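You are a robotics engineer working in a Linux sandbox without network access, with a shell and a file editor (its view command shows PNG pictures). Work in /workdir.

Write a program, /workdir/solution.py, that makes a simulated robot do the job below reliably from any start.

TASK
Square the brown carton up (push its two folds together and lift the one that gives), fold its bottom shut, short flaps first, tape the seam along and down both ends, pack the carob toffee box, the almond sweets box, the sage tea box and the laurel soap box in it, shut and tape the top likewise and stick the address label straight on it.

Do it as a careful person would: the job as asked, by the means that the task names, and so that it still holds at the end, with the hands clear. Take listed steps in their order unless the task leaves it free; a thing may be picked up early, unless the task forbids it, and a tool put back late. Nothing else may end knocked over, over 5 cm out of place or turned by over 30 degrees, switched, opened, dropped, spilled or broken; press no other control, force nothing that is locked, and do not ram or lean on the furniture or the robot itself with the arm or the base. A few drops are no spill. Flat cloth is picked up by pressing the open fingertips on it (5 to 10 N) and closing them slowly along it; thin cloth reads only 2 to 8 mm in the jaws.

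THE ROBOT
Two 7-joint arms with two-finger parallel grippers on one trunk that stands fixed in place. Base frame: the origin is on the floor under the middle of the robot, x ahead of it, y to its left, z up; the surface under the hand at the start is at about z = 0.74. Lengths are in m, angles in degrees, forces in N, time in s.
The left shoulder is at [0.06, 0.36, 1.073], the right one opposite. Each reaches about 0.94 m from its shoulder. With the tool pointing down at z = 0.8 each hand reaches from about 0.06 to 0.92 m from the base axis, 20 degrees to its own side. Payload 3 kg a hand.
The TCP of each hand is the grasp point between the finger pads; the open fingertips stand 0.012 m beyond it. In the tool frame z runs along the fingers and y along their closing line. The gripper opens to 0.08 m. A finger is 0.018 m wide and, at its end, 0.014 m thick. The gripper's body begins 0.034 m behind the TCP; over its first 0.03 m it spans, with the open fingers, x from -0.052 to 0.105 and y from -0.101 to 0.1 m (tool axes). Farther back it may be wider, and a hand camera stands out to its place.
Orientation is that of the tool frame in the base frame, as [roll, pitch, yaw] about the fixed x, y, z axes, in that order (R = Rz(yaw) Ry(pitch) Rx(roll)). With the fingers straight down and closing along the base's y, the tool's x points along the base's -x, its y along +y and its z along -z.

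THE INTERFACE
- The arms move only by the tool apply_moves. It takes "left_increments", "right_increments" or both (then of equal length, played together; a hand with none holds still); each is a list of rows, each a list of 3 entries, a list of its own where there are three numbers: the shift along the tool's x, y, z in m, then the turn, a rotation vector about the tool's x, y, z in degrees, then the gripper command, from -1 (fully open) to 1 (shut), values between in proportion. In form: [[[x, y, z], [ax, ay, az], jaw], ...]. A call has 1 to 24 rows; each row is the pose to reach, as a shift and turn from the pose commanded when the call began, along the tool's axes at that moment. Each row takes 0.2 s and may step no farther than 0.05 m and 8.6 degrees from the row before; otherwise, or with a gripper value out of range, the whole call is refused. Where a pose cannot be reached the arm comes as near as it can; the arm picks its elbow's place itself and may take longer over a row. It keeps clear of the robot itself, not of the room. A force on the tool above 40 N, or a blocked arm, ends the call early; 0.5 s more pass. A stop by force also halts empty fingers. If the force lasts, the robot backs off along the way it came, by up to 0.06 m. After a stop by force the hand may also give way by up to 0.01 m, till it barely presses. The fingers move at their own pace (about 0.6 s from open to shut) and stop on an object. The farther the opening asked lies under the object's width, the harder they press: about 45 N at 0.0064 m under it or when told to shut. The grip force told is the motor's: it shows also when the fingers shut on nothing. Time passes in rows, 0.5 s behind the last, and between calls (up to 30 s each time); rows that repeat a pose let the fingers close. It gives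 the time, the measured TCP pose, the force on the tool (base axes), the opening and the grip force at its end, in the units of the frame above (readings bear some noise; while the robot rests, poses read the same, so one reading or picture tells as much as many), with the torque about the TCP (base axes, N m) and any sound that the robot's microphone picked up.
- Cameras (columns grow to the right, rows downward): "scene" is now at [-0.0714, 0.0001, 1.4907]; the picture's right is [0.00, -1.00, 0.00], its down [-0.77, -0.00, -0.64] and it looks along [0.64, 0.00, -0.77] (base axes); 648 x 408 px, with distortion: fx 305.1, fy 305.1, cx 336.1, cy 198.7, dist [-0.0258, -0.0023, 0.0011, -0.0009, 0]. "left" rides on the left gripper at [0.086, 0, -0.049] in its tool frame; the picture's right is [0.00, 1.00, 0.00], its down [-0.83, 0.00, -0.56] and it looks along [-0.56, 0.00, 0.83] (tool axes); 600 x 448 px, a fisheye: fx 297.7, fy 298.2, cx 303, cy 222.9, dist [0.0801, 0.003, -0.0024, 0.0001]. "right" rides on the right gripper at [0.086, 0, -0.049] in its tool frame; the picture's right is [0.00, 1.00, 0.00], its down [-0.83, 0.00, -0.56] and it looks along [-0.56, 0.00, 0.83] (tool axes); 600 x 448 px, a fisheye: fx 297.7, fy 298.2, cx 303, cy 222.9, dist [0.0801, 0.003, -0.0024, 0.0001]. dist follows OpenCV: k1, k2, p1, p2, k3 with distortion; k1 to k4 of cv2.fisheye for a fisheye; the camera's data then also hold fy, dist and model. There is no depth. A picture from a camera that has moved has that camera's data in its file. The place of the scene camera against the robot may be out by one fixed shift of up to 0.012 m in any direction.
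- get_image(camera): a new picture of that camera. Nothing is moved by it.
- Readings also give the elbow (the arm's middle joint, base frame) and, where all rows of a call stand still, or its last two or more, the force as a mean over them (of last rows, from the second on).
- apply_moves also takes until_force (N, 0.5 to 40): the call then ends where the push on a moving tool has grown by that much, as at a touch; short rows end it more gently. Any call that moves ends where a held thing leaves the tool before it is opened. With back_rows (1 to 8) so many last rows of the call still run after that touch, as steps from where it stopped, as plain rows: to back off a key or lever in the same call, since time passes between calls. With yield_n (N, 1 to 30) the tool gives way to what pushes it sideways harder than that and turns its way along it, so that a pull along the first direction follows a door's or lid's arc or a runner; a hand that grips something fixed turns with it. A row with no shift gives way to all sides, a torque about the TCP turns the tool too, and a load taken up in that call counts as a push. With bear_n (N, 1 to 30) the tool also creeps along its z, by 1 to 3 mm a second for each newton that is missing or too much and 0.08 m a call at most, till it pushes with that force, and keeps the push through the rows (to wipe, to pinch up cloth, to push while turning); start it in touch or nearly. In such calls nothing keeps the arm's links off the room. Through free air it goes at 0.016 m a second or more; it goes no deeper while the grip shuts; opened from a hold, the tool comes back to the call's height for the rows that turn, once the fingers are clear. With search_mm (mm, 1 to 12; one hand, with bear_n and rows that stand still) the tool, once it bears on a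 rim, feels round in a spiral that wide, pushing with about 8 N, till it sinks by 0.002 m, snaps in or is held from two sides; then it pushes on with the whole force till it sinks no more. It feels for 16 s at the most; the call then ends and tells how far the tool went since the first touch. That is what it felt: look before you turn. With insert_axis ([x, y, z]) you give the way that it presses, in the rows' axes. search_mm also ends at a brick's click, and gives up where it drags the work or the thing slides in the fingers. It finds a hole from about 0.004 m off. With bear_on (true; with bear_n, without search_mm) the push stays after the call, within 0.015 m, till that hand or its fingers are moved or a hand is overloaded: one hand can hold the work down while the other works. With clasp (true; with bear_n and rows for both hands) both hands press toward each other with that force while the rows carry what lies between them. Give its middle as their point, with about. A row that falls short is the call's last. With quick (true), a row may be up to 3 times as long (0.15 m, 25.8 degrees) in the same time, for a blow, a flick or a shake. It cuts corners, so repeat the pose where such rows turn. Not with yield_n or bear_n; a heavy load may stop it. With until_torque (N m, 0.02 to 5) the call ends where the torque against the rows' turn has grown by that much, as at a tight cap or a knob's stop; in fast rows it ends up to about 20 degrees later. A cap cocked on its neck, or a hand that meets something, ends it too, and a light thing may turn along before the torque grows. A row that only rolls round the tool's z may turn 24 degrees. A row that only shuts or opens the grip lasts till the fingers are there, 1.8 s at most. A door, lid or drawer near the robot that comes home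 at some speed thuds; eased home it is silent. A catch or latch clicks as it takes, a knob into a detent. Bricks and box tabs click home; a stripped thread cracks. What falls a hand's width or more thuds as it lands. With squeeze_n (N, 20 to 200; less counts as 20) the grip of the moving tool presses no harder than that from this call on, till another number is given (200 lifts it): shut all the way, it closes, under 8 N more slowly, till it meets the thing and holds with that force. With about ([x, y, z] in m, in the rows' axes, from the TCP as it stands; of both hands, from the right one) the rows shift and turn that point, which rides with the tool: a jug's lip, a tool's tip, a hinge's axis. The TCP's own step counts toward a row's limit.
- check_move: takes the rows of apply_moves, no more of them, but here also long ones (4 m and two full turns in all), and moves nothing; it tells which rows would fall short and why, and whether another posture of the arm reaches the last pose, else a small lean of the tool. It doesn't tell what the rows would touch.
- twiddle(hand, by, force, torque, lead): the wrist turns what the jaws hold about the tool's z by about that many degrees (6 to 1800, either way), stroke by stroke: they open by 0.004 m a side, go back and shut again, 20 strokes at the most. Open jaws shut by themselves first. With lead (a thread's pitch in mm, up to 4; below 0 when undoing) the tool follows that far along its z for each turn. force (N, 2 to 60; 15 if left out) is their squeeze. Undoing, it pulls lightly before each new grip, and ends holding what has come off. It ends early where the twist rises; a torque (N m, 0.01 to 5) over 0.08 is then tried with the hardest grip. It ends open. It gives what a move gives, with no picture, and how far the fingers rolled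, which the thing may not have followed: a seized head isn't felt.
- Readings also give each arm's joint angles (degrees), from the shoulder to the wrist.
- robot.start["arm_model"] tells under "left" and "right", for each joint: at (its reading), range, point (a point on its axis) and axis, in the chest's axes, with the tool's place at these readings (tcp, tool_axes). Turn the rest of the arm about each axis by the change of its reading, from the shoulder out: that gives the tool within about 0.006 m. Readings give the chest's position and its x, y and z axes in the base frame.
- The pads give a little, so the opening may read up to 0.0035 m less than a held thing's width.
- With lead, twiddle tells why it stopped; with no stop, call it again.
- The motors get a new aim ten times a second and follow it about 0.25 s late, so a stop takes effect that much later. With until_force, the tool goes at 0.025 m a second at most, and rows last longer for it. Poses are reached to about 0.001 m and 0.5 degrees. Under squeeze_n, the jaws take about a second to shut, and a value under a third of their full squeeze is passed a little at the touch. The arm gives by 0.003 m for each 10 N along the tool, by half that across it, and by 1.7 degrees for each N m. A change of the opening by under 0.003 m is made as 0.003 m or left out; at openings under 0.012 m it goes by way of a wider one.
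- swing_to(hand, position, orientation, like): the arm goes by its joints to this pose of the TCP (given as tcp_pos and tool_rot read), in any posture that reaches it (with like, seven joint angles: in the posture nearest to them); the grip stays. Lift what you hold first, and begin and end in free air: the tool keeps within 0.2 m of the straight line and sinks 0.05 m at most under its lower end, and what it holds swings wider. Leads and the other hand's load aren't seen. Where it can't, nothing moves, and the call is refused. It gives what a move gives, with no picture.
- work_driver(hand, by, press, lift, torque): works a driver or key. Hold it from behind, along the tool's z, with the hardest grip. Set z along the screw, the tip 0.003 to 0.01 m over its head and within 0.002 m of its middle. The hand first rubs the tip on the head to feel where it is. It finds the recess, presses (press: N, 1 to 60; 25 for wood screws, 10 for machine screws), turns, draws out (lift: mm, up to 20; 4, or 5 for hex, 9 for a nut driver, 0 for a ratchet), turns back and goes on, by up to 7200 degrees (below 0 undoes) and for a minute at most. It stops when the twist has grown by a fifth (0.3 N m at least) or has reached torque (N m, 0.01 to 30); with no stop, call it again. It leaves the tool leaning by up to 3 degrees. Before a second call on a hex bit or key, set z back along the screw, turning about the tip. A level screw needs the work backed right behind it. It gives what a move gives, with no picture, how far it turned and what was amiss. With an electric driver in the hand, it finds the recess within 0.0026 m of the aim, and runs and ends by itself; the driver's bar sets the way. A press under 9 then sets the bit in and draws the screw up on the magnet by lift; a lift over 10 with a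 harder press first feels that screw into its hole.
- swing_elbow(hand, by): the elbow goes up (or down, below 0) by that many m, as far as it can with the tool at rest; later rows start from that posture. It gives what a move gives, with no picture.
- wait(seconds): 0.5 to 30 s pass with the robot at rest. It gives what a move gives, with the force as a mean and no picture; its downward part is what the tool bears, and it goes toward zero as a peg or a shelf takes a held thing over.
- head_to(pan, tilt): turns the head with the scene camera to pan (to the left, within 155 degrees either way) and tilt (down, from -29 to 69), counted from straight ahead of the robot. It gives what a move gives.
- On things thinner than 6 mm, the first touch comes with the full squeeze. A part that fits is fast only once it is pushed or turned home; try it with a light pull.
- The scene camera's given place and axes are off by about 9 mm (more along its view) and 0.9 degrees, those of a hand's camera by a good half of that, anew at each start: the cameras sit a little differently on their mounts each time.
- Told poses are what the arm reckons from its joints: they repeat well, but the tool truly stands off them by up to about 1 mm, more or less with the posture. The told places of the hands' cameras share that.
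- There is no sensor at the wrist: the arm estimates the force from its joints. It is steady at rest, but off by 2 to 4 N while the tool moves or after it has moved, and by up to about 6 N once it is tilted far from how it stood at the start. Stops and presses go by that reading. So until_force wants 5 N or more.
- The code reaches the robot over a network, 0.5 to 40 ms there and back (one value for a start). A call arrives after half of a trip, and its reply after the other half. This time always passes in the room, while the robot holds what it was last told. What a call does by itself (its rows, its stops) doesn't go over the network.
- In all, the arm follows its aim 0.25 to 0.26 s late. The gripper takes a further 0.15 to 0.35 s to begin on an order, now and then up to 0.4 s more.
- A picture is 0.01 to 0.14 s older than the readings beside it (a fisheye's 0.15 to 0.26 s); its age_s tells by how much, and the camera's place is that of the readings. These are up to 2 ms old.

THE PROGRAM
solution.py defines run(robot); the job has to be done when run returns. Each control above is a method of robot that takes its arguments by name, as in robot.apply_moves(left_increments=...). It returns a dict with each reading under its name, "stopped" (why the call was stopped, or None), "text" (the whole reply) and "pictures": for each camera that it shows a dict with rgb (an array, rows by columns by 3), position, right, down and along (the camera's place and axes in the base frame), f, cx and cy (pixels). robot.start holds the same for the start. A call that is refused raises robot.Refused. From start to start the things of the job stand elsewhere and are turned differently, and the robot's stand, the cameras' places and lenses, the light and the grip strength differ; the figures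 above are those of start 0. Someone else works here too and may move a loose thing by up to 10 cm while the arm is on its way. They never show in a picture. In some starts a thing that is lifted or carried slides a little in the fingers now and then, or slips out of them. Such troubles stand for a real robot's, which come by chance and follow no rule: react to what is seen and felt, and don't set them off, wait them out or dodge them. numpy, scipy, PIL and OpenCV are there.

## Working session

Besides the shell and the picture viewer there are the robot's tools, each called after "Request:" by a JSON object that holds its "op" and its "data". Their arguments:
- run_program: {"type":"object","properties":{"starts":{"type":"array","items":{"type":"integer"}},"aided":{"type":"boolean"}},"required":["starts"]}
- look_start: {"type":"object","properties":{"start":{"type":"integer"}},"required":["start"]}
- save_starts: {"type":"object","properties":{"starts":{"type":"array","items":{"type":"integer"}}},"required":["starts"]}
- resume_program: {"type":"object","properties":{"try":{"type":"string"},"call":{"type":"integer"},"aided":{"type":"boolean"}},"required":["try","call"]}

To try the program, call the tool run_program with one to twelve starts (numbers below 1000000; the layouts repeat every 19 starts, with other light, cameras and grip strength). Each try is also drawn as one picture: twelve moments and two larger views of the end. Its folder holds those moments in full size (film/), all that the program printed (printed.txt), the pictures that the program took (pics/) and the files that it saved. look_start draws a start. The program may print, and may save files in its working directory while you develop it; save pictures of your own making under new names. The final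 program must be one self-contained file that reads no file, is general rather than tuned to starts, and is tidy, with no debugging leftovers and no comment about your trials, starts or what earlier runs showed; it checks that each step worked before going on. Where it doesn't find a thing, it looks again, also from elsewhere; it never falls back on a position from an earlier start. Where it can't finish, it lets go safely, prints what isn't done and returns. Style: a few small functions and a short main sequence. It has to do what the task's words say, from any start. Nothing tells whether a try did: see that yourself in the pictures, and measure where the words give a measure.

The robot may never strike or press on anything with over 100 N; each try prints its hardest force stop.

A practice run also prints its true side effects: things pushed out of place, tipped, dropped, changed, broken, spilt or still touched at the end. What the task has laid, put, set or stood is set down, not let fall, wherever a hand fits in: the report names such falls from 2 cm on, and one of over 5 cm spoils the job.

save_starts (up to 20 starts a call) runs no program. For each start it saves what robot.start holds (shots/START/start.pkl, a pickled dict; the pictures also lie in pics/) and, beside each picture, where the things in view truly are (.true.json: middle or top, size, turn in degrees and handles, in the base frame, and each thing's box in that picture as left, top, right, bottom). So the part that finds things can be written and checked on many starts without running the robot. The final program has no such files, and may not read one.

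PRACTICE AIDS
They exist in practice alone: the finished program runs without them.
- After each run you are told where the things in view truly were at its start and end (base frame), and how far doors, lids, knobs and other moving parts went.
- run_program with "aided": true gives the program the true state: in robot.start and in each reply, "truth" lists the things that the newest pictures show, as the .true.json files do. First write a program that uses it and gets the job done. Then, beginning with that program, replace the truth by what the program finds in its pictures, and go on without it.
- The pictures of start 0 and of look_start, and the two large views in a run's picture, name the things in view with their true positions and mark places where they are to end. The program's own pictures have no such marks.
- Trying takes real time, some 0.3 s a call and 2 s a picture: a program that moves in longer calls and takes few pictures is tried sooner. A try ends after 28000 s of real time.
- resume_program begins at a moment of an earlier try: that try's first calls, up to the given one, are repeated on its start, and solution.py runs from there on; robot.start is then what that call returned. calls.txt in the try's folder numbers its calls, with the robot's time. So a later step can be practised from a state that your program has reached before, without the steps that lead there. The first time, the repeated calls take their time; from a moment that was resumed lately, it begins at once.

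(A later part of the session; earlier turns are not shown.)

```bash
cd /workdir && cat src/arms.py src/scene.py src/devrun.py
```

```text
def starts(steps):
    return {h: step[h] for step in steps[::-1] for h in HANDS if h in step}


class Arms:
    """Moves the hands through courses: lists of steps, each with base-frame poses, a pace and jaw openings."""

    def __init__(self, robot):
        self.robot = robot
        self.reading = robot.wait(seconds=0.5)
        self.aimed = {h: self.at(h) for h in HANDS}
        self.opening = {h: 0.08 for h in HANDS}
        self.links = {h: Linkage(robot.start, h) for h in HANDS}
        self.blocks = {}
        self.heard = ""
        self.top_pace = FAST
        self.last_call = time.monotonic()

    def at(self, hand):
        R = Rotation.from_euler("xyz", self.reading[hand + "_tool_rot"], degrees=True)
        return pose(self.reading[hand + "_tcp_pos"], R.as_matrix())

    def width(self, hand):
        return self.reading[hand + "_gripper_width"]

    def force(self, hand):
        return np.array(self.reading[hand + "_force"])

    def joints(self, hand):
        return np.array(self.reading[hand + "_joint angles"])

    def rows(self, hand, path):
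        jaw = float(np.clip(1 - self.opening[hand] / 0.04, -1, 1))
        steps = np.linalg.inv(self.aimed[hand]) @ np.array(path)
        return [[s[:3, 3].tolist(), Rotation.from_matrix(s[:3, :3]).as_rotvec(degrees=True).tolist(), jaw] for s in steps]

    def fill(self, steps, pace):
        """Cuts the legs between steps into rows."""
        paths = {h: [self.aimed[h]] for h in HANDS if any(h in step for step in steps)}
        for step in steps:
            gaps = [gap(paths[h][-1], step[h]) for h in paths if h in step]
            count = int(np.ceil(max(1e-3, *(max(d / pace, a / min(8, 500 * pace)) for d, a in gaps))))
            for h, path in paths.items():
                path += leg(path[-1], step.get(h, path[-1]), count)
        return {h: path[1:] for h, path in paths.items()}

    def move(self, paths, **given):
        """One call of rows; gives the reason why it did not go through, if any."""
        self.reading = self.robot.apply_moves(**{h + "_increments": self.rows(h, path) for h, path in paths.items()}, **given)
        self.last_call = time.monotonic()
        self.heard += self.reading.get("heard") or ""
        gaps = np.array([gap(self.at(h), path[-1]) for h, path in paths.items()])
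        stopped = self.reading["stopped"] or ("fell short" if (gaps > [0.018, 6]).any() else None)
        self.aimed.update({h: self.at(h) for h in HANDS} if stopped else {h: path[-1] for h, path in paths.items()})
        return stopped

    def play(self, steps, **given):
        """Goes through a course, which has to go through."""
        for (pace, jaws), alike in groupby(steps, lambda step: (step["pace"], step["jaws"])):
            self.opening.update(jaws)
            paths = self.fill(list(alike), min(pace, self.top_pace))
            for first in range(0, len(next(iter(paths.values()))), 24):
                stopped = self.move({h: path[first:first + 24] for h, path in paths.items()}, **given)
                if stopped:
                    raise Failed(f"a move was stopped ({stopped})")

    def settle(self):
        """Waits till the hands, which touch nothing, stand still, and counts on from where they are."""
        self.reading = self.robot.wait(seconds=0.5)
        self.aimed = {h: self.at(h) for h in HANDS}
        self.last_call = time.monotonic()

    def keep_in_touch(self):
        """The robot must not be left without a call during long planning."""
        if time.monotonic() > self.last_call + 20:
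            self.settle()

    def options(self, hand, steps, touched, anew):
        """A hand's best ways into a course."""
        link, given = self.links[hand], [step[hand] for step in steps if hand in step]
        path = [given[0] if given else self.aimed[hand]]
        for step in steps:
            path.append(step.get(hand, path[-1]))
        blocks, passed = ([b for name, some in self.blocks.items() if (name in touched) == which for b in some] for which in (False, True))
        ways, tracks, marks, costs = link.options(self.joints(hand), self.aimed[hand], path[1:], blocks, passed, given and anew)
        keep = np.argsort(costs - np.minimum(marks, 0.6))[:24]
        return dict(kinds=keep, postures=ways[keep, -4], ways=link.balls(ways[keep]), tracks=link.balls(tracks[keep]),
                    marks=marks[keep] if given else np.ones(1), costs=costs[keep])

    def plan(self, steps, touched=(), margin=0, anew=True):
        """Worth of a course (above 0 if it is safe), and how and in which order the hands get to its start."""
        self.keep_in_touch()
        left, right = (self.options(h, steps, touched, anew) for h in HANDS)
        lw, rw = left["ways"][:, None], right["ways"][None]
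        orders = [np.minimum(apart(lw[:, :, 1:], rw[:, :, :1]), apart(lw[:, :, -1:], rw[:, :, 1:])).min(-1),
                  np.minimum(apart(lw[:, :, :1], rw[:, :, 1:]), apart(lw[:, :, 1:], rw[:, :, -1:])).min(-1)]
        between = np.minimum(apart(left["tracks"][:, None], right["tracks"][None]).min(-1) + 0.01, np.max(orders, 0)) / 0.04
        marks = np.minimum(np.minimum.outer(left["marks"], right["marks"]), between) - margin
        worth = np.where(marks > 0, 3 + np.minimum(marks, 0.5) + 0.15 * marks - np.add.outer(left["costs"], right["costs"]), marks)
        i, j = np.unravel_index(worth.argmax(), worth.shape)
        entries = [(h, found["kinds"][k], found["postures"][k]) for h, found, k in zip(HANDS, (left, right), (i, j))]
        ease = [min(order[i, j], 0.02) + 0.015 * (kind > 1) + 0.01 * order[i, j] for order, (_, kind, _) in zip(orders, entries)]
        return worth[i, j], entries if ease[0] >= ease[1] else entries[::-1]

    def poised(self, steps, touched):
        """Whether the hands are about at the start of a course, in postures that can follow all of it."""
        return all(close(self.aimed[h], T, 0.02, 8) for h, T in starts(steps).items()) and self.plan(steps, touched, -0.16, False)[0] > 0

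    def ready(self, *courses, touched=()):
        """Brings the hands to the start of the best of some courses, in postures that can follow all of it; tells which that is."""
        for attempt in range(4):
            plans = [self.plan(steps, touched, -0.05 * attempt) for steps in courses]
            best = int(np.argmax([worth for worth, _ in plans]))
            first = starts(courses[best])
            if plans[best][0] > 0 and all(self.enter(h, first[h], kind, q) for h, kind, q in plans[best][1] if h in first):
                self.settle()
                return best
            self.withdraw(attempt)
        raise Failed("the arms find no way to their next place")

    def swing(self, hand, T, posture):
        angles = Rotation.from_matrix(T[:3, :3]).as_euler("xyz", degrees=True)
        try:
            self.reading = self.robot.swing_to(hand=hand, position=T[:3, 3].tolist(), orientation=angles.tolist(), like=posture.tolist())
        except self.robot.Refused:
            return False
        self.aimed[hand] = self.at(hand)
        return True

    def enter(self, hand, T, kind, posture):
        """Takes a hand to a pose: straight (kind 0), overhead (1) or by a swing into a posture."""
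        up, over = (self.links[hand].raised(end) for end in (self.aimed[hand], T))
        if kind > 1:
            self.play(way(hand, FAST, up))
            if not self.swing(hand, over, posture):
                return False
        self.play(way(hand, FAST, *([up, over, T] if kind == 1 else [T])))
        return True

    def glide(self, hand, pace, *poses, **given):
        """Moves a hand, which may stop short."""
        path = self.fill(way(hand, pace, *poses), min(pace, self.top_pace))[hand]
        any(self.move({hand: path[first:first + 24]}, **given) for first in range(0, len(path), 24))

    def back_off(self, holding=None):
        """Empty hands open, and hands that are low down go back and up."""
        self.opening.update({h: max(self.opening[h], 0.03) for h in HANDS if h != holding})
        for h in HANDS:
            T = self.aimed[h]
            back = T @ pose(-0.03 * Z * (T[2, 2] < -0.3 and h != holding))
            self.glide(h, EASY, T, T, T, *([back, hovering(back, 0.08)] if T[2, 3] < 0.97 else []))
        self.settle()

    def withdraw(self, variant=0):
        """Both hands go up and out to their own sides; one that is cramped swings there."""
        for h in sorted(HANDS, key=lambda h: -SIDE[h] * self.aimed[h][1, 3]):
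            link, here, other = self.links[h], self.aimed[h], other_hand(h)
            up = link.raised(here)
            side = pose([0.52 - 0.05 * (variant % 2), -SIDE[h] * (0.4 - 0.06 * variant), up[2, 3] + 0.02 * variant], up[:3, :3])
            for path in ([up, side], [blend(here, up, 0.4), side], [up, blend(up, side, 0.5)], [up]):
                track, mark = link.follow(self.joints(h)[None], [here] + [T for A, B in zip([here] + path, path) for T in leg(A, B, 4)], [])
                if mark[0] > -0.2 and apart(link.balls(track[0, 2:]), self.links[other].balls(self.joints(other))).min() > 0:
                    self.glide(h, FAST, *path)
                    break
            else:
                self.glide(h, EASY, at_level(here, up[2, 3]))
                if self.aimed[h][2, 3] > 1.02:
                    self.swing(h, pose(side[:3, 3], aim(-Z, -X)), link.zero)


HOME = both(lambda hand: way(hand, FAST, pose([0.48, -SIDE[hand] * 0.46, 1.16], aim(-Z, -X))))
AHEAD = (-5, 52)
SPREAD = [0.03, 0.03, 8, 10, 15, 15, 15, 15]


def alike(T, other):
    """Of a level pose and the same turned half round, the one that is more like another."""
    return T if T[:3, 0] @ other[:3, 0] > 0 else T @ level(0, 0, 0, 180)


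class Scene:
    """What the cameras have shown of the table and the things on it."""

    def __init__(self, arms):
        self.arms, self.places, self.homes, self.gaze = arms, {}, {}, None
        self.mounts = {camera: np.eye(4) for camera in CAMERAS}
        self.table = self.bench = self.lean = self.needed = self.carton = self.states = self.shape = self.angles = None
        self.held = self.holder = self.grip = None

    def view(self, camera, gaze=AHEAD):
        robot = self.arms.robot
        if camera == "scene" and gaze != self.gaze:
            robot.head_to(pan=gaze[0], tilt=gaze[1])
            robot.wait(seconds=0.5)
            self.gaze = gaze
        return View(robot.get_image(camera=camera)["pictures"][camera], camera, self.mounts[camera])

    def views_around(self):
        """Views of the table, each from somewhere else."""
        yield self.view("scene")
        self.arms.ready(HOME)
        for gaze in (AHEAD, (20, 50), (-30, 50), (-5, 65)):
            yield self.view("scene", gaze)
        for hand, x, y in (("left", 0.42, 0.15), ("left", 0.62, 0.2), ("right", 0.45, -0.2), ("right", 0.45, -0.5)):
            steps = way(hand, FAST, pose([x, y, 1.1], aim(-Z, -X)))
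            if self.arms.plan(steps)[0] > 0:
                self.arms.ready(steps)
                yield self.view(hand)

    def seek(self, name, finder, *views):
        for view in chain(views, self.views_around()):
            found = finder(view)
            if found is not None:
                return found
        raise Failed(f"the {name} is nowhere to be seen")

    def note(self, name, T):
        self.places[name] = alike(T, self.places.get(name, T)) if name in BOXES else T
        self.arms.blocks[name] = blocks_of(name, T)

    def find(self, name, *views):
        self.note(name, self.seek(name, FINDERS[name], *views))

    def survey(self):
        self.arms.ready(HOME)
        view = self.view("scene")
        self.table = self.seek("table", find_table, view)
        leaflet = find_leaflet(view, self.table)
        if leaflet is not None:
            self.note("leaflet", leaflet)
        for name in FINDERS:
            self.find(name, view)
        self.expect(self.seek("carton", lambda view: find_flat([view]), view), (lying, [2]))

    def calibrate(self):
        """Each hand looks at the boxes from four sides."""
        middle, views = np.mean([self.places[name][:3, 3] for name in BOXES], 0), [self.view("scene")]
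        for hand in HANDS:
            inward = bearing(self.arms.links[hand].points[1] - middle)
            for roll, height in ((45, 1.06), (-15, 0.94), (-75, 1.06), (-135, 0.94), (-45, 1.0)):
                steps = way(hand, FAST, pose([*middle[:2], height], aim(-Z, turn(Z, inward - SIDE[hand] * roll)[:, 0])))
                if self.arms.plan(steps)[0] > 0:
                    self.arms.ready(steps)
                    views.append(self.view(hand))
            self.arms.ready(HOME)
        self.mounts = camera_mounts(views, self.places)

    def expect(self, F, *states):
        """Takes note of where the carton is and of the states (shape and angles) that it may be in, the likeliest first."""
        self.carton, self.states, (self.shape, self.angles) = at_level(F, TABLE), states, states[0]
        self.arms.blocks["carton"] = [block_around(F, shape(*F[:2, 3], bearing(F[:, 0]), *angles)) for shape, angles in states]

    def best_fit(self, views, places):
        fits = [(shape, *fit_carton(views, shape, np.r_[place, angles], SPREAD[:3 + len(angles)]), 0.04 * (k > 0))
                for place in places for k, (shape, angles) in enumerate(self.states)]
        return max(fits, key=lambda found: found[2] - found[3])[:3]

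    def carton_view(self, camera):
        """A view without the bits of outline that belong to other things or to the table's edge."""
        view = self.view(camera)
        others = np.array([placed(place, (2 * CORNERS - 1) * half) for place, half in blocks_without(self.arms, "carton")])
        on_table = np.array([inside(self.table, point) > 0.02 for point in view.at_height(view.card, TABLE)], bool)
        view.card = view.card[on_table & (silhouette_misses(others, view.pose, view.card) > 4)]
        return view

    def look(self):
        """Measures the carton with all cameras; it, or a box, may have been moved."""
        place = np.r_[self.carton[:2, 3], bearing(self.carton[:, 0])]
        for _ in range(2):
            views = [self.carton_view(camera) for camera in CAMERAS if (camera, self.held) != ("right", "tape gun")]
            for name in set(BOXES) & set(self.arms.blocks):
                B = find_box(views[-1], name)
                if B is not None and not close(B, self.places[name], 0.025, 360):
                    self.note(name, B)
            shape, values, share = self.best_fit(views, [place])
            if share < 0.6:
                middle = np.median(views[-1].at_height(views[-1].card, TABLE + 0.06), 0)[:2] if len(views[-1].card) else place[:2]
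                places = [place + [x, y, 0] for x in (-0.07, 0, 0.07) for y in (-0.07, 0, 0.07)] + [[*middle, place[2] + yaw] for yaw in range(-75, 90, 25)]
                rough = self.best_fit(views[-1:], places)[1]
                shape, values, share = self.best_fit(views, [rough[:3]])
            if share >= 0.6:
                return self.expect(level(*values[:2], TABLE, values[2]), (shape, values[3:]))
            self.arms.withdraw()
        raise Failed("the carton does not look as it should")

    def hold(self, name=None, hand=None, grip=None):
        """Takes note of what a hand holds and of its pose on that, or of the hands' being empty."""
        self.held, self.holder, self.grip = name, hand, grip
        self.arms.blocks.pop(name, None)
        self.arms.links["right"].load, self.arms.top_pace = (gun_balls(grip), EASY) if name == "tape gun" else (HAND_BALLS, FAST)

    def look_at_grip(self):
        if self.held == "tape gun":
            grip = find_grip(self.view("right"), self.arms.at("right"))
            check(grip is not None and close(grip, GRIP, 0.01, 10), "the tape gun has slid in the hand")
            self.hold("tape gun", "right", grip)
        elif self.held == "address label":
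            grip = find_label_grip(self.view("right"), self.arms.at("left"), self.grip)
            if grip is not None:
                self.grip = grip
            elif find_label(self.view("scene")) is not None:
                self.hold()
                raise Failed("the label has stayed on its feeder")

    def approach(self, courses, touched, look):
        """Takes the hands to the start of a course and looks from there; tells which course it is."""
        for _ in range(4):
            chosen = self.arms.ready(*courses(), touched=touched)
            look(starts(courses()[chosen]))
            if self.arms.poised(courses()[chosen], touched):
                return chosen
        raise Failed(f"the hands do not get to the {touched[0]}")

    def at_carton(self, courses):
        chosen = self.approach(courses, ["carton"], lambda hands: (self.look_at_grip(), self.look()))
        return courses()[chosen]

    def at_thing(self, name, courses):
        return self.approach(courses, [name, "carton"], lambda hands: self.find(name, *map(self.view, hands)))

# ---------------- dev run ----------------
import base64, traceback
def _mm(v): return '[' + ' '.join('%.0f' % (1000 * x) for x in v) + ']'
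def _f(T): return '(%.3f,%.3f,%.0f)' % (*T[:2, 3], bearing(T[:, 0]))
def _wrap(cls, name, after):
    old = getattr(cls, name) if isinstance(cls, type) else cls[name]
    def new(*a, **k):
        t0 = time.process_time(); out = old(*a, **k); after(out, time.process_time() - t0, *a, **k); return out
    setattr(cls, name, new) if isinstance(cls, type) else cls.__setitem__(name, new)
SPY = None; LAST = {}
def _note(out, dt, s, name, T):
    t = SPY.fresh.get({'label': 'address label', 'tape gun': 'red tape gun'}.get(name, name)); e = ''
    if t and name != 'leaflet': e = 'err%s %.1f' % (_mm(T[:2, 3] - t['centre'][:2]), (bearing(T[:, 0]) - t['yaw'] - 90 * (name == 'label') + 90) % 180 - 90)
    print('  note', name[:6], _f(T), e)
def _true_carton(s):
    t = SPY.truth.get('brown carton')
    if not t: return ''
    c = np.array(t['centre']); loc = (c - s.carton[:3, 3]) @ s.carton[:3, :3]
    if s.shape is not lying: loc[1] -= np.sign(loc[1]) * .077
    return 'err%s yaw%.1f tilt%s' % (_mm(loc[:2]), (t['yaw'] - bearing(s.carton[:, 0]) + 90) % 180 - 90, t['tilt']) + ' ' + ' '.join(''.join(w[0] for w in n.split()[:2]) + '%.0f' % v['now'] for n, v in sorted(SPY.truth.items()) if 'now' in v and (abs(v['now']) > 2.5) and n not in ('back wall', 'right wall'))
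def _look(out, dt, s, *o): print('  look', [n for n, v in SHAPES.items() if v is s.shape][0], _f(s.carton), np.round(s.angles).astype(int), 'sh%.2f' % LAST['share'], _true_carton(s), '%.0fs' % dt)
def _fit(out, dt, *a): LAST['share'] = out[1]; LAST.setdefault('all', []).append(round(float(out[1]), 2))
def _ready(out, dt, s, *c, **k): print('  ready', out, '/', len(c), LAST.get('plans', [])[-len(c):][out], '%.0fs' % dt); LAST['plans'] = []
def _plan(out, dt, s, *a, **k): LAST.setdefault('plans', []).append('%.2f %s' % (out[0], ''.join(h[0] + str(min(int(kind), 2)) for h, kind, q in out[1])))
def _enter(out, dt, s, hand, T, kind, q):
    if kind > 1 or not out:
        last = [o for n, name, o in SPY.log if name == 'swing_to']
        print('  enter', hand, out, 'dq', (last[-1][hand + '_joint angles'] - q).round().astype(int) if out else '', q.round().astype(int))
_wrap(Arms, 'poised', lambda out, *a: out or print('  NOT POISED', LAST.get('plans', [])[-1:]))
_wrap(Scene, 'note', _note); _wrap(Scene, 'look', _look); _wrap(globals(), 'fit_carton', _fit); _wrap(Arms, 'ready', _ready); _wrap(Arms, 'plan', _plan); _wrap(Arms, 'enter', _enter)
_wrap(Arms, 'withdraw', lambda *a: print('  WITHDRAW', LAST.get('plans', [])[-8:], LAST.get('all', [])[-3:]))
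_wrap(globals(), 'choose_bench', lambda out, dt, *a: print('  bench', _f(out[0]), 'lean %.0f of %.0f' % (out[1], a[-1]), '%.0fs' % dt))
for _n in ('choose_opening',): _wrap(globals(), _n, lambda out, dt, *a, n=_n: print(' ', n, _f(out), '%.0fs' % dt))
_wrap(globals(), 'choose_route', lambda out, dt, *a: print('  route', *map(_f, out), '%.0fs' % dt))
_wrap(globals(), 'camera_mounts', lambda out, dt, *a: print('  mounts', *[_mm(T[:3, 3]) + str(Rotation.from_matrix(T[:3, :3]).as_rotvec(degrees=True).round(1)) for T in out.values()]))
def _grip(out, dt, view, T):
    t = SPY.fresh.get('red tape gun'); f = lambda c, h: '%s ry%.0f' % (_mm(c), np.degrees(np.arctan2((c - h)[2], (h - c)[0])))
    print('  grip', None if out is None else f(*placed(np.linalg.inv(out), [[0, 0, 0], [-.093, -.017, 0]])), 'true', t and f(*placed(np.linalg.inv(T), [t['centre'], t['handles'][0]])))
_wrap(globals(), 'find_grip', _grip)
_wrap(Strip, 'push', lambda out, dt, s, n: print('  push %.1f' % out, _mm(placed(np.linalg.inv(s.C), s.roller())), 'C', _mm(s.C[:3, 3])))
_wrap(globals(), 'let_go', lambda *a: print('  LET GO done'))
_init = Failed.__init__
def _failed(s, *a):
    _init(s, *a); print('  FAILED', str(a[0])[:150], *['%s:%d' % (f.name, f.lineno) for f in traceback.extract_stack()[:-1] if f.name not in ('new', 'check') and f.filename.endswith('solution.py')][-5:], LAST.get('plans', [])[-4:], LAST.get('all', [])[-4:]); TROUBLES.append(str(a[0])[:60])
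Failed.__init__ = _failed; TROUBLES = []
SHAPES = {'lying': lying, 'bottom': BOTTOM_UP, 'top': TOP_UP, 'end': on_end}
def _state(scene, k):
    a = scene.arms
    d = {n: v for n, v in scene.__dict__.items() if n not in ('arms', 'shape', 'states')}
    return dict(k=k, scene=d, shape=[n for n, v in SHAPES.items() if v is scene.shape], blocks=a.blocks, opening=a.opening, aimed=a.aimed, first={n: SPY.first[n] for n in ('arm_model', 'chest position', 'chest axes')})
def run(robot):
    global SPY
    SPY = spy = Spy(robot); first = 0; now = robot.wait(seconds=0.5)['t'] if RESUME else 0; state = pickle.loads(base64.b64decode(min(RESUME, key=lambda r: abs(r[0] + 0.6 - now))[1])) if RESUME else None; spy.n += bool(RESUME)
    if state: spy.first = state['first']
    spy.start = spy.first; arms = Arms(spy); scene = Scene(arms); result = 'DONE'
    if state:
        scene.__dict__.update(state['scene']); scene.shape = SHAPES[state['shape'][0]]; arms.blocks, arms.opening, first = state['blocks'], state['opening'], state['k']; scene.states = [(scene.shape, scene.angles)]; scene.hold(scene.held, scene.holder, scene.grip)
    try:
        for k, step in list(enumerate(STEPS))[first:STOP]:
            print('STEP', k, step.__name__, 'call', spy.n, 't', arms.reading['t']); pickle.dump(dict(_state(scene, k), call=spy.n), open('state%02d.pkl' % k, 'wb'))
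            result = 'in ' + step.__name__; insist(step, scene); result = 'DONE'
        if STOP: pickle.dump(dict(_state(scene, STOP), call=spy.n), open('state%02d.pkl' % STOP, 'wb'))
        arms.withdraw()
    except Exception as e:
        print(*['%s:%d' % (f.name, f.lineno) for f in traceback.extract_tb(e.__traceback__) if f.name != 'new']); print(LAST.get('plans', [])[-8:], LAST.get('all', [])[-5:]); result += ' ' + repr(e)
        for c in CAMERAS: spy.get_image(camera=c)
    spy.save(); print('END', spy.n, result); builtins.print(result[:100], TROUBLES)
```

```bash
cd /workdir && cat src/layout.py
```

```text
def blocks_of(name, T):
    """Blocks (pose and half sizes) that wrap a thing."""
    if name in BOXES:
        parts = [([0, 0, -BOXES[name][2] / 2], np.array(BOXES[name]) / 2)]
    elif name == "label":
        parts = [([0.026, 0, -0.0375], [0.06, 0.06, 0.0375]), ([0, 0, 0], [0.057, 0.038, 0.001])]
    elif name == "tape gun":
        parts = [([0.037, 0.009, 0], [0.05, 0.05, 0.029]), ([0.115, -0.035, 0], [0.04, 0.027, 0.029]), ([-0.08, -0.017, 0], [0.06, 0.012, 0.018])]
    else:
        return [(T @ pose([0.068, 0, 0.133], turn(Y, 27)), np.array([0.003, 0.21, 0.15]))]
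    return [(T @ pose(middle), np.array(half)) for middle, half in parts]


def block_around(F, solids):
    corners = placed(np.linalg.inv(F), solids.reshape(-1, 3))
    return F @ pose((corners.max(0) + corners.min(0)) / 2), np.ptp(corners, axis=0) / 2


def thinned(balls):
    return balls[np.unique(np.round(balls / 0.015), axis=0, return_index=True)[1]]


def swept(steps, load=HAND_BALLS):
    """Balls that wrap the hands and wrists all along a course; the load is the right hand's."""
    balls = []
    for hand in HANDS:
        path = [step[hand] for step in steps if hand in step]
        poses = np.array([T for A, B in zip(path[:1] + path, path) for T in leg(A, B, 1 + int(gap(A, B)[0] / 0.02))]).reshape(-1, 4, 4)
        balls.append(carried(np.vstack([WRIST_BALLS, load if hand == "right" else HAND_BALLS]), poses[:, :3, 3], poses[:, :3, :3]).reshape(-1, 4))
    return thinned(np.vstack(balls))


def crust(shapes):
    """Small balls all over the panels of some shapes of the carton."""
    solids = np.concatenate(shapes)
    shares = np.stack(np.meshgrid(np.linspace(0, 1, 9), [0.5], np.linspace(0, 1, 4)), -1).reshape(-1, 3)
    points = (solids[:, :1] + shares @ (solids[:, [4, 2, 1]] - solids[:, :1])).reshape(-1, 3)
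    return thinned(np.column_stack([points, np.full(len(points), 0.004)]))


def moved(balls, F):
    return np.column_stack([placed(F, balls[:, :3]), balls[:, 3]])


def standing_up(F, square=80):
    middle = F @ pose(0.075 * np.cos(np.radians(square)) * X)
    return [both(rolling_over, at_level(middle, 0.81), at_level(F, ON_FLAPS + 0.002), 0.104, lean) for lean in (20, 10, 35)]


def turning_over(C, W, quarter):
    """Courses for the first or second quarter of turning the carton over, which take it from one frame to another."""
    hold, lever, edge = [([0.05, 0, ON_FLAPS - 0.005], [0.152, 0, 0.117], 0.087), ([0.032, 0, ON_END + 0.04], [0.081, 0, 0.144], 0.104)][quarter]
    return [both(tipping, at_level(C, 0) @ pose(hold), W @ pose(edge * X), lever, lean) for lean in (45, 35, 55)]


def opening_courses(F, W):
    return [opening(F), overbending(F, 24), standing_up(F)[0], both(carrying, at_level(F, BOTTOM_RIM), at_level(W, BOTTOM_RIM))]


def closing_courses(W):
    rims = [at_level(W, z) for z in (BOTTOM_RIM, TOP_RIM)]
    return [turning_over(W, W, 0)[0], turning_over(W @ pose(-0.035 * X), W, 1)[0]] + [steps for C in rims for steps in (both(splaying, C), both(short_folding, C, 0.014), long_folding(C))] + [both(creasing, rims[0])]


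def taping_courses(W, lean):
    return [sum(taping(at_level(W, z), lean).values(), []) for z in (BOTTOM_RIM, TOP_RIM)]


def opening_zone():
    """The room that hands and carton take up while it is squared up and stood on end, about its lowest wall."""
    F = level(0, 0, TABLE, 0)
    shapes = [lying(0, 0, 0, a) for a in range(2, 135, 12)] + [panels(pose(0.88 * Z, turn(X, a)), 90) for a in range(0, 91, 15)]
    return np.vstack([crust(shapes + [panels(pose(ON_FLAPS * Z), 90)]), swept(sum(opening_courses(F, F)[:3], []))])


def closing_zone():
    """The room that hands and carton take up while it is shut, turned over and packed, about its middle."""
    W = level(0, 0, TABLE, 0)
    shapes = [panels(pose(z * Z), 90, (a, 0, a, 0), lower) for z, lower in ((ON_FLAPS, 0), (ON_BOTTOM, 90)) for a in (-100, -50)]
    shapes += [panels(pose([s, 0, z], turn(Y, a)), 90, (90,) * 4) for s, z, a in ((0.02, 0.9, -45), (-0.035, ON_END, -90), (-0.02, 0.87, -135))]
    return np.vstack([crust(shapes), *map(swept, closing_courses(W))])


def taping_zone(lean):
    return np.vstack([swept(steps, gun_balls()) for steps in taping_courses(level(0, 0, TABLE, 0), lean)])


def flat_zone(route):
    """The room that the flat carton takes up along a route."""
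    poses = route[:1] + [F for A, B in zip(route, route[1:]) for F in leg(A, B, 6)]
    rim = np.array([[x, y, 0.008, 0.004] for x in np.linspace(-0.1, 0.25, 15) for y in np.linspace(-0.12, 0.12, 11) if abs(y) > 0.11 or abs(x - 0.075) > 0.17])
    return np.array([moved(rim, F) for F in poses])


def room_for(zone, F, blocks):
    """The least distance between some blocks and a zone that is given about a frame on the table."""
    back = np.linalg.inv(at_level(F, 0))
    return float(clearance(zone, [(back @ place, half) for place, half in blocks]))


def footing(table, F, length, width):
    """How far the corners of a rectangle about a frame are inside the table's edge."""
    return min(inside(table, p) for p in placed(F, (CORNERS[::2] - 0.5) * [length, width, 0]))


def first_workable(options, worth, works, what):
    """The best of some options that passes a costly test."""
    ranked = sorted(((worth(option), k) for k, option in enumerate(options)), reverse=True)
    for value, k in ranked[:40]:
        if works(options[k]):
            return options[k]
    raise Failed(f"there is no room to {what}")


def reachable(arms, courses, load=HAND_BALLS):
    """Whether the arms could follow all of some courses once the boxes are out of the way."""
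    before, arms.links["right"].load = arms.links["right"].load, load
    able = all(arms.plan(steps, ("carton", *BOXES), 0.1)[0] > 0 for steps in courses)
    arms.links["right"].load = before
    return able


def fixtures(arms):
    return blocks_without(arms, "carton", *BOXES)


def blocks_without(arms, *names):
    return [block for name, blocks in arms.blocks.items() if name not in names for block in blocks]


def choose_bench(arms, table, places, wanted):
    """Where on the table the carton is shut, packed and labelled, and how much of the wanted lean the tape gun can have there."""
    zone, fixed = closing_zone(), fixtures(arms)
    zones = {lean: taping_zone(lean) for lean in np.linspace(wanted, 56, 1 + int(np.ceil((wanted - 56) / 8)))}
    visits = [swept(peeling(places["label"], LABEL_GRIPS[0])), swept(taking_gun(places["tape gun"]))]

    def worth(option):
        W, lean, room = option
        x, y = W[:2, 3]
        awkward = 0.1 * abs(x - 0.46) + 0.3 * max(0, 0.4 - x) + 0.03 * abs(y + 0.17) + 0.3 * max(0, abs(y + 0.17) - 0.08)
        return min(room, room_for(zones[lean], W, fixed + [arms.links["right"].column])) - awkward - 4e-4 * abs(bearing(W[:, 0]) + 145 + 280 * (x - 0.46)) + 0.002 * lean

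    def room_at(W):
        carton = [(hovering(W, 0.06), np.array([LONG, WIDE, 0.06]))]
        return min(0.03, room_for(zone, W, fixed), footing(table, W, 0.2, 0.15) + 0.01, *(clearance(balls, carton) for balls in visits))

    def works(option):
        W, lean, _ = option
        return (reachable(arms, closing_courses(W)) and reachable(arms, taping_courses(W, lean), gun_balls())
                and any(reachable(arms, [sticking(F, grip)]) for F in label_spots(W) for grip in LABEL_GRIPS))

    benches = [level(x, y, TABLE, 211 - 280 * (x - 0.46) + askew) for x in np.arange(0.32, 0.53, 0.02) for y in np.arange(-0.3, 0, 0.02) for askew in (-6, 0, 6, 12)]
    options = [(W, lean, room) for W, room in zip(benches, map(room_at, benches)) for lean in zones]
    return first_workable(options, worth, works, "shut the carton")[:2]


def choose_opening(arms, table, flat, bench):
    """Where the carton is squared up: where it lies, if that will do."""
    zone, fixed = opening_zone(), fixtures(arms)

    def worth(F):
        x, y = F[:2, 3]
        cramped = 0.1 * max(0, 0.46 - x) + 0.3 * max(0, 0.41 - x) + 0.2 * max(0, y + 0.1) + 3e-4 * abs(bearing(F[:, 0]) + 85)
        room = min(0.018, room_for(zone, F, fixed), footing(table, F, 0.2, 0.15) + 0.01)
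        return room - cramped - 0.02 * gap(F, bench)[0] - 0.02 * gap(F, flat)[0] + 0.004 * (F is flat)

    options = [flat] + [level(x, y, TABLE, yaw) for x in np.arange(0.32, 0.57, 0.02) for y in np.arange(-0.34, 0, 0.015) for yaw in (-78, -85, -92)]
    return first_workable(options, worth, lambda F: reachable(arms, opening_courses(F, bench)), "square the carton up")


def drags(F, G):
    return [both(dragging, F, G, askew) for askew in (0, 25, -25)]


def choose_route(arms, table, flat, goal):
    """The poses through which the flat carton is dragged to a goal."""
    fixed = fixtures(arms)

    def through(*stops):
        return [flat] + [F for A, B in zip(stops, stops[1:]) for F in leg(A, B, 1 + int(gap(A, B)[1] / 65))]

    def worth(route):
        room = np.minimum(clearance(flat_zone(route), fixed), 0.02)
        borne = min(0.1, *(inside(table, placed(F, 0.075 * X)) for F in route[1:]))
        return room[2:].min() + room.mean() + borne - sum(0.004 + 0.03 * gap(A, B)[0] for A, B in zip(route, route[1:]))

    def works(route):
        return all(any(reachable(arms, [steps]) for steps in drags(F, G)) for F, G in zip(route, route[1:]))

    aside = [(x, y, 0) for x in np.arange(-0.12, 0.13, 0.03) for y in np.arange(-0.12, 0.13, 0.03)]
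    vias = [shifted(blend(flat, goal, share), shift) for share in (0, 0.33, 0.67, 1) for shift in aside]
    return first_workable([through(flat, goal)] + [through(flat, via, goal) for via in vias], worth, works, "drag the carton")


def needed_room(route, bench):
    """Balls over the part of the table that has to be free of boxes."""
    slide = [panels(at_level(F, ON_FLAPS), 90) for F in leg(route[-1], bench, 5)]
    strokes = [swept(steps) for F, G in zip(route, route[1:]) for steps in drags(F, G)]
    balls = np.vstack([moved(opening_zone(), at_level(route[-1], 0)), moved(closing_zone(), at_level(bench, 0)), crust(slide), *strokes, *flat_zone(route)[1:]])
    return balls[balls[:, 2] - balls[:, 3] < TABLE + 0.06]


def handy(arms, B):
    """The hands whose shoulder is neither too near a place nor too far from it."""
    return [h for h in HANDS if 0.37 < np.hypot(*(B[:2, 3] - arms.links[h].points[1, :2])) < 0.78]


def parking_spots(arms, table, name, needed, bench):
    """Free places for a box, with room for the fingers around it, the handiest first."""
    others, hands = blocks_without(arms, name), np.array([[0, 0, 0, 0.08], [0, 0.08, 0.07, 0.05], [0, -0.08, 0.07, 0.05]])
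    spots = [level(x, y, TABLE + BOXES[name][2], 0) for x in np.arange(0.2, 0.8, 0.02) for y in np.arange(-0.1, 0.6, 0.02)]
    spots = [B for B in spots if inside(table, B[:2, 3]) > 0.06 and clearance(needed, blocks_of(name, B)) > 0.03]
    return sorted((B for B in spots if clearance(moved(hands, B), others) > 0.01), key=lambda B: gap(B, shifted(bench, 0.4 * Y))[0])


def grip_room(others, B):
    """How much room the hand has to take a box from above."""
    return max(float(clearance(swept(grasping("left", G, 0.078)), others)) for G in box_grips(B))


def choose_nudge(arms, table, name, B):
    """The shift that frees a box that stands too near something, and the turns of the hand that fit in there."""
    others = blocks_without(arms, name)
    body = crust([[(CORNERS[:, [0, 2, 1]] - [0.5, 0.5, 1]) * BOXES[name]]])

    def worth(shift):
        passing = min(float(clearance(moved(body, shifted(B, share * shift)), others)) for share in (0.3, 0.6, 1))
        return min(0.02, grip_room(others, shifted(B, shift))) + min(0.01, passing) + min(0.06, inside(table, B[:3, 3] + shift)) - 0.05 * np.linalg.norm(shift)

    shift = max((r * turn(Z, a)[:, 0] for r in (0.03, 0.05, 0.08) for a in range(0, 360, 20)), key=worth)
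    return shift, sorted(range(0, 360, 20), key=lambda yaw: -clearance(swept(nudging("left", B, shift, yaw)), others))[:4]
```

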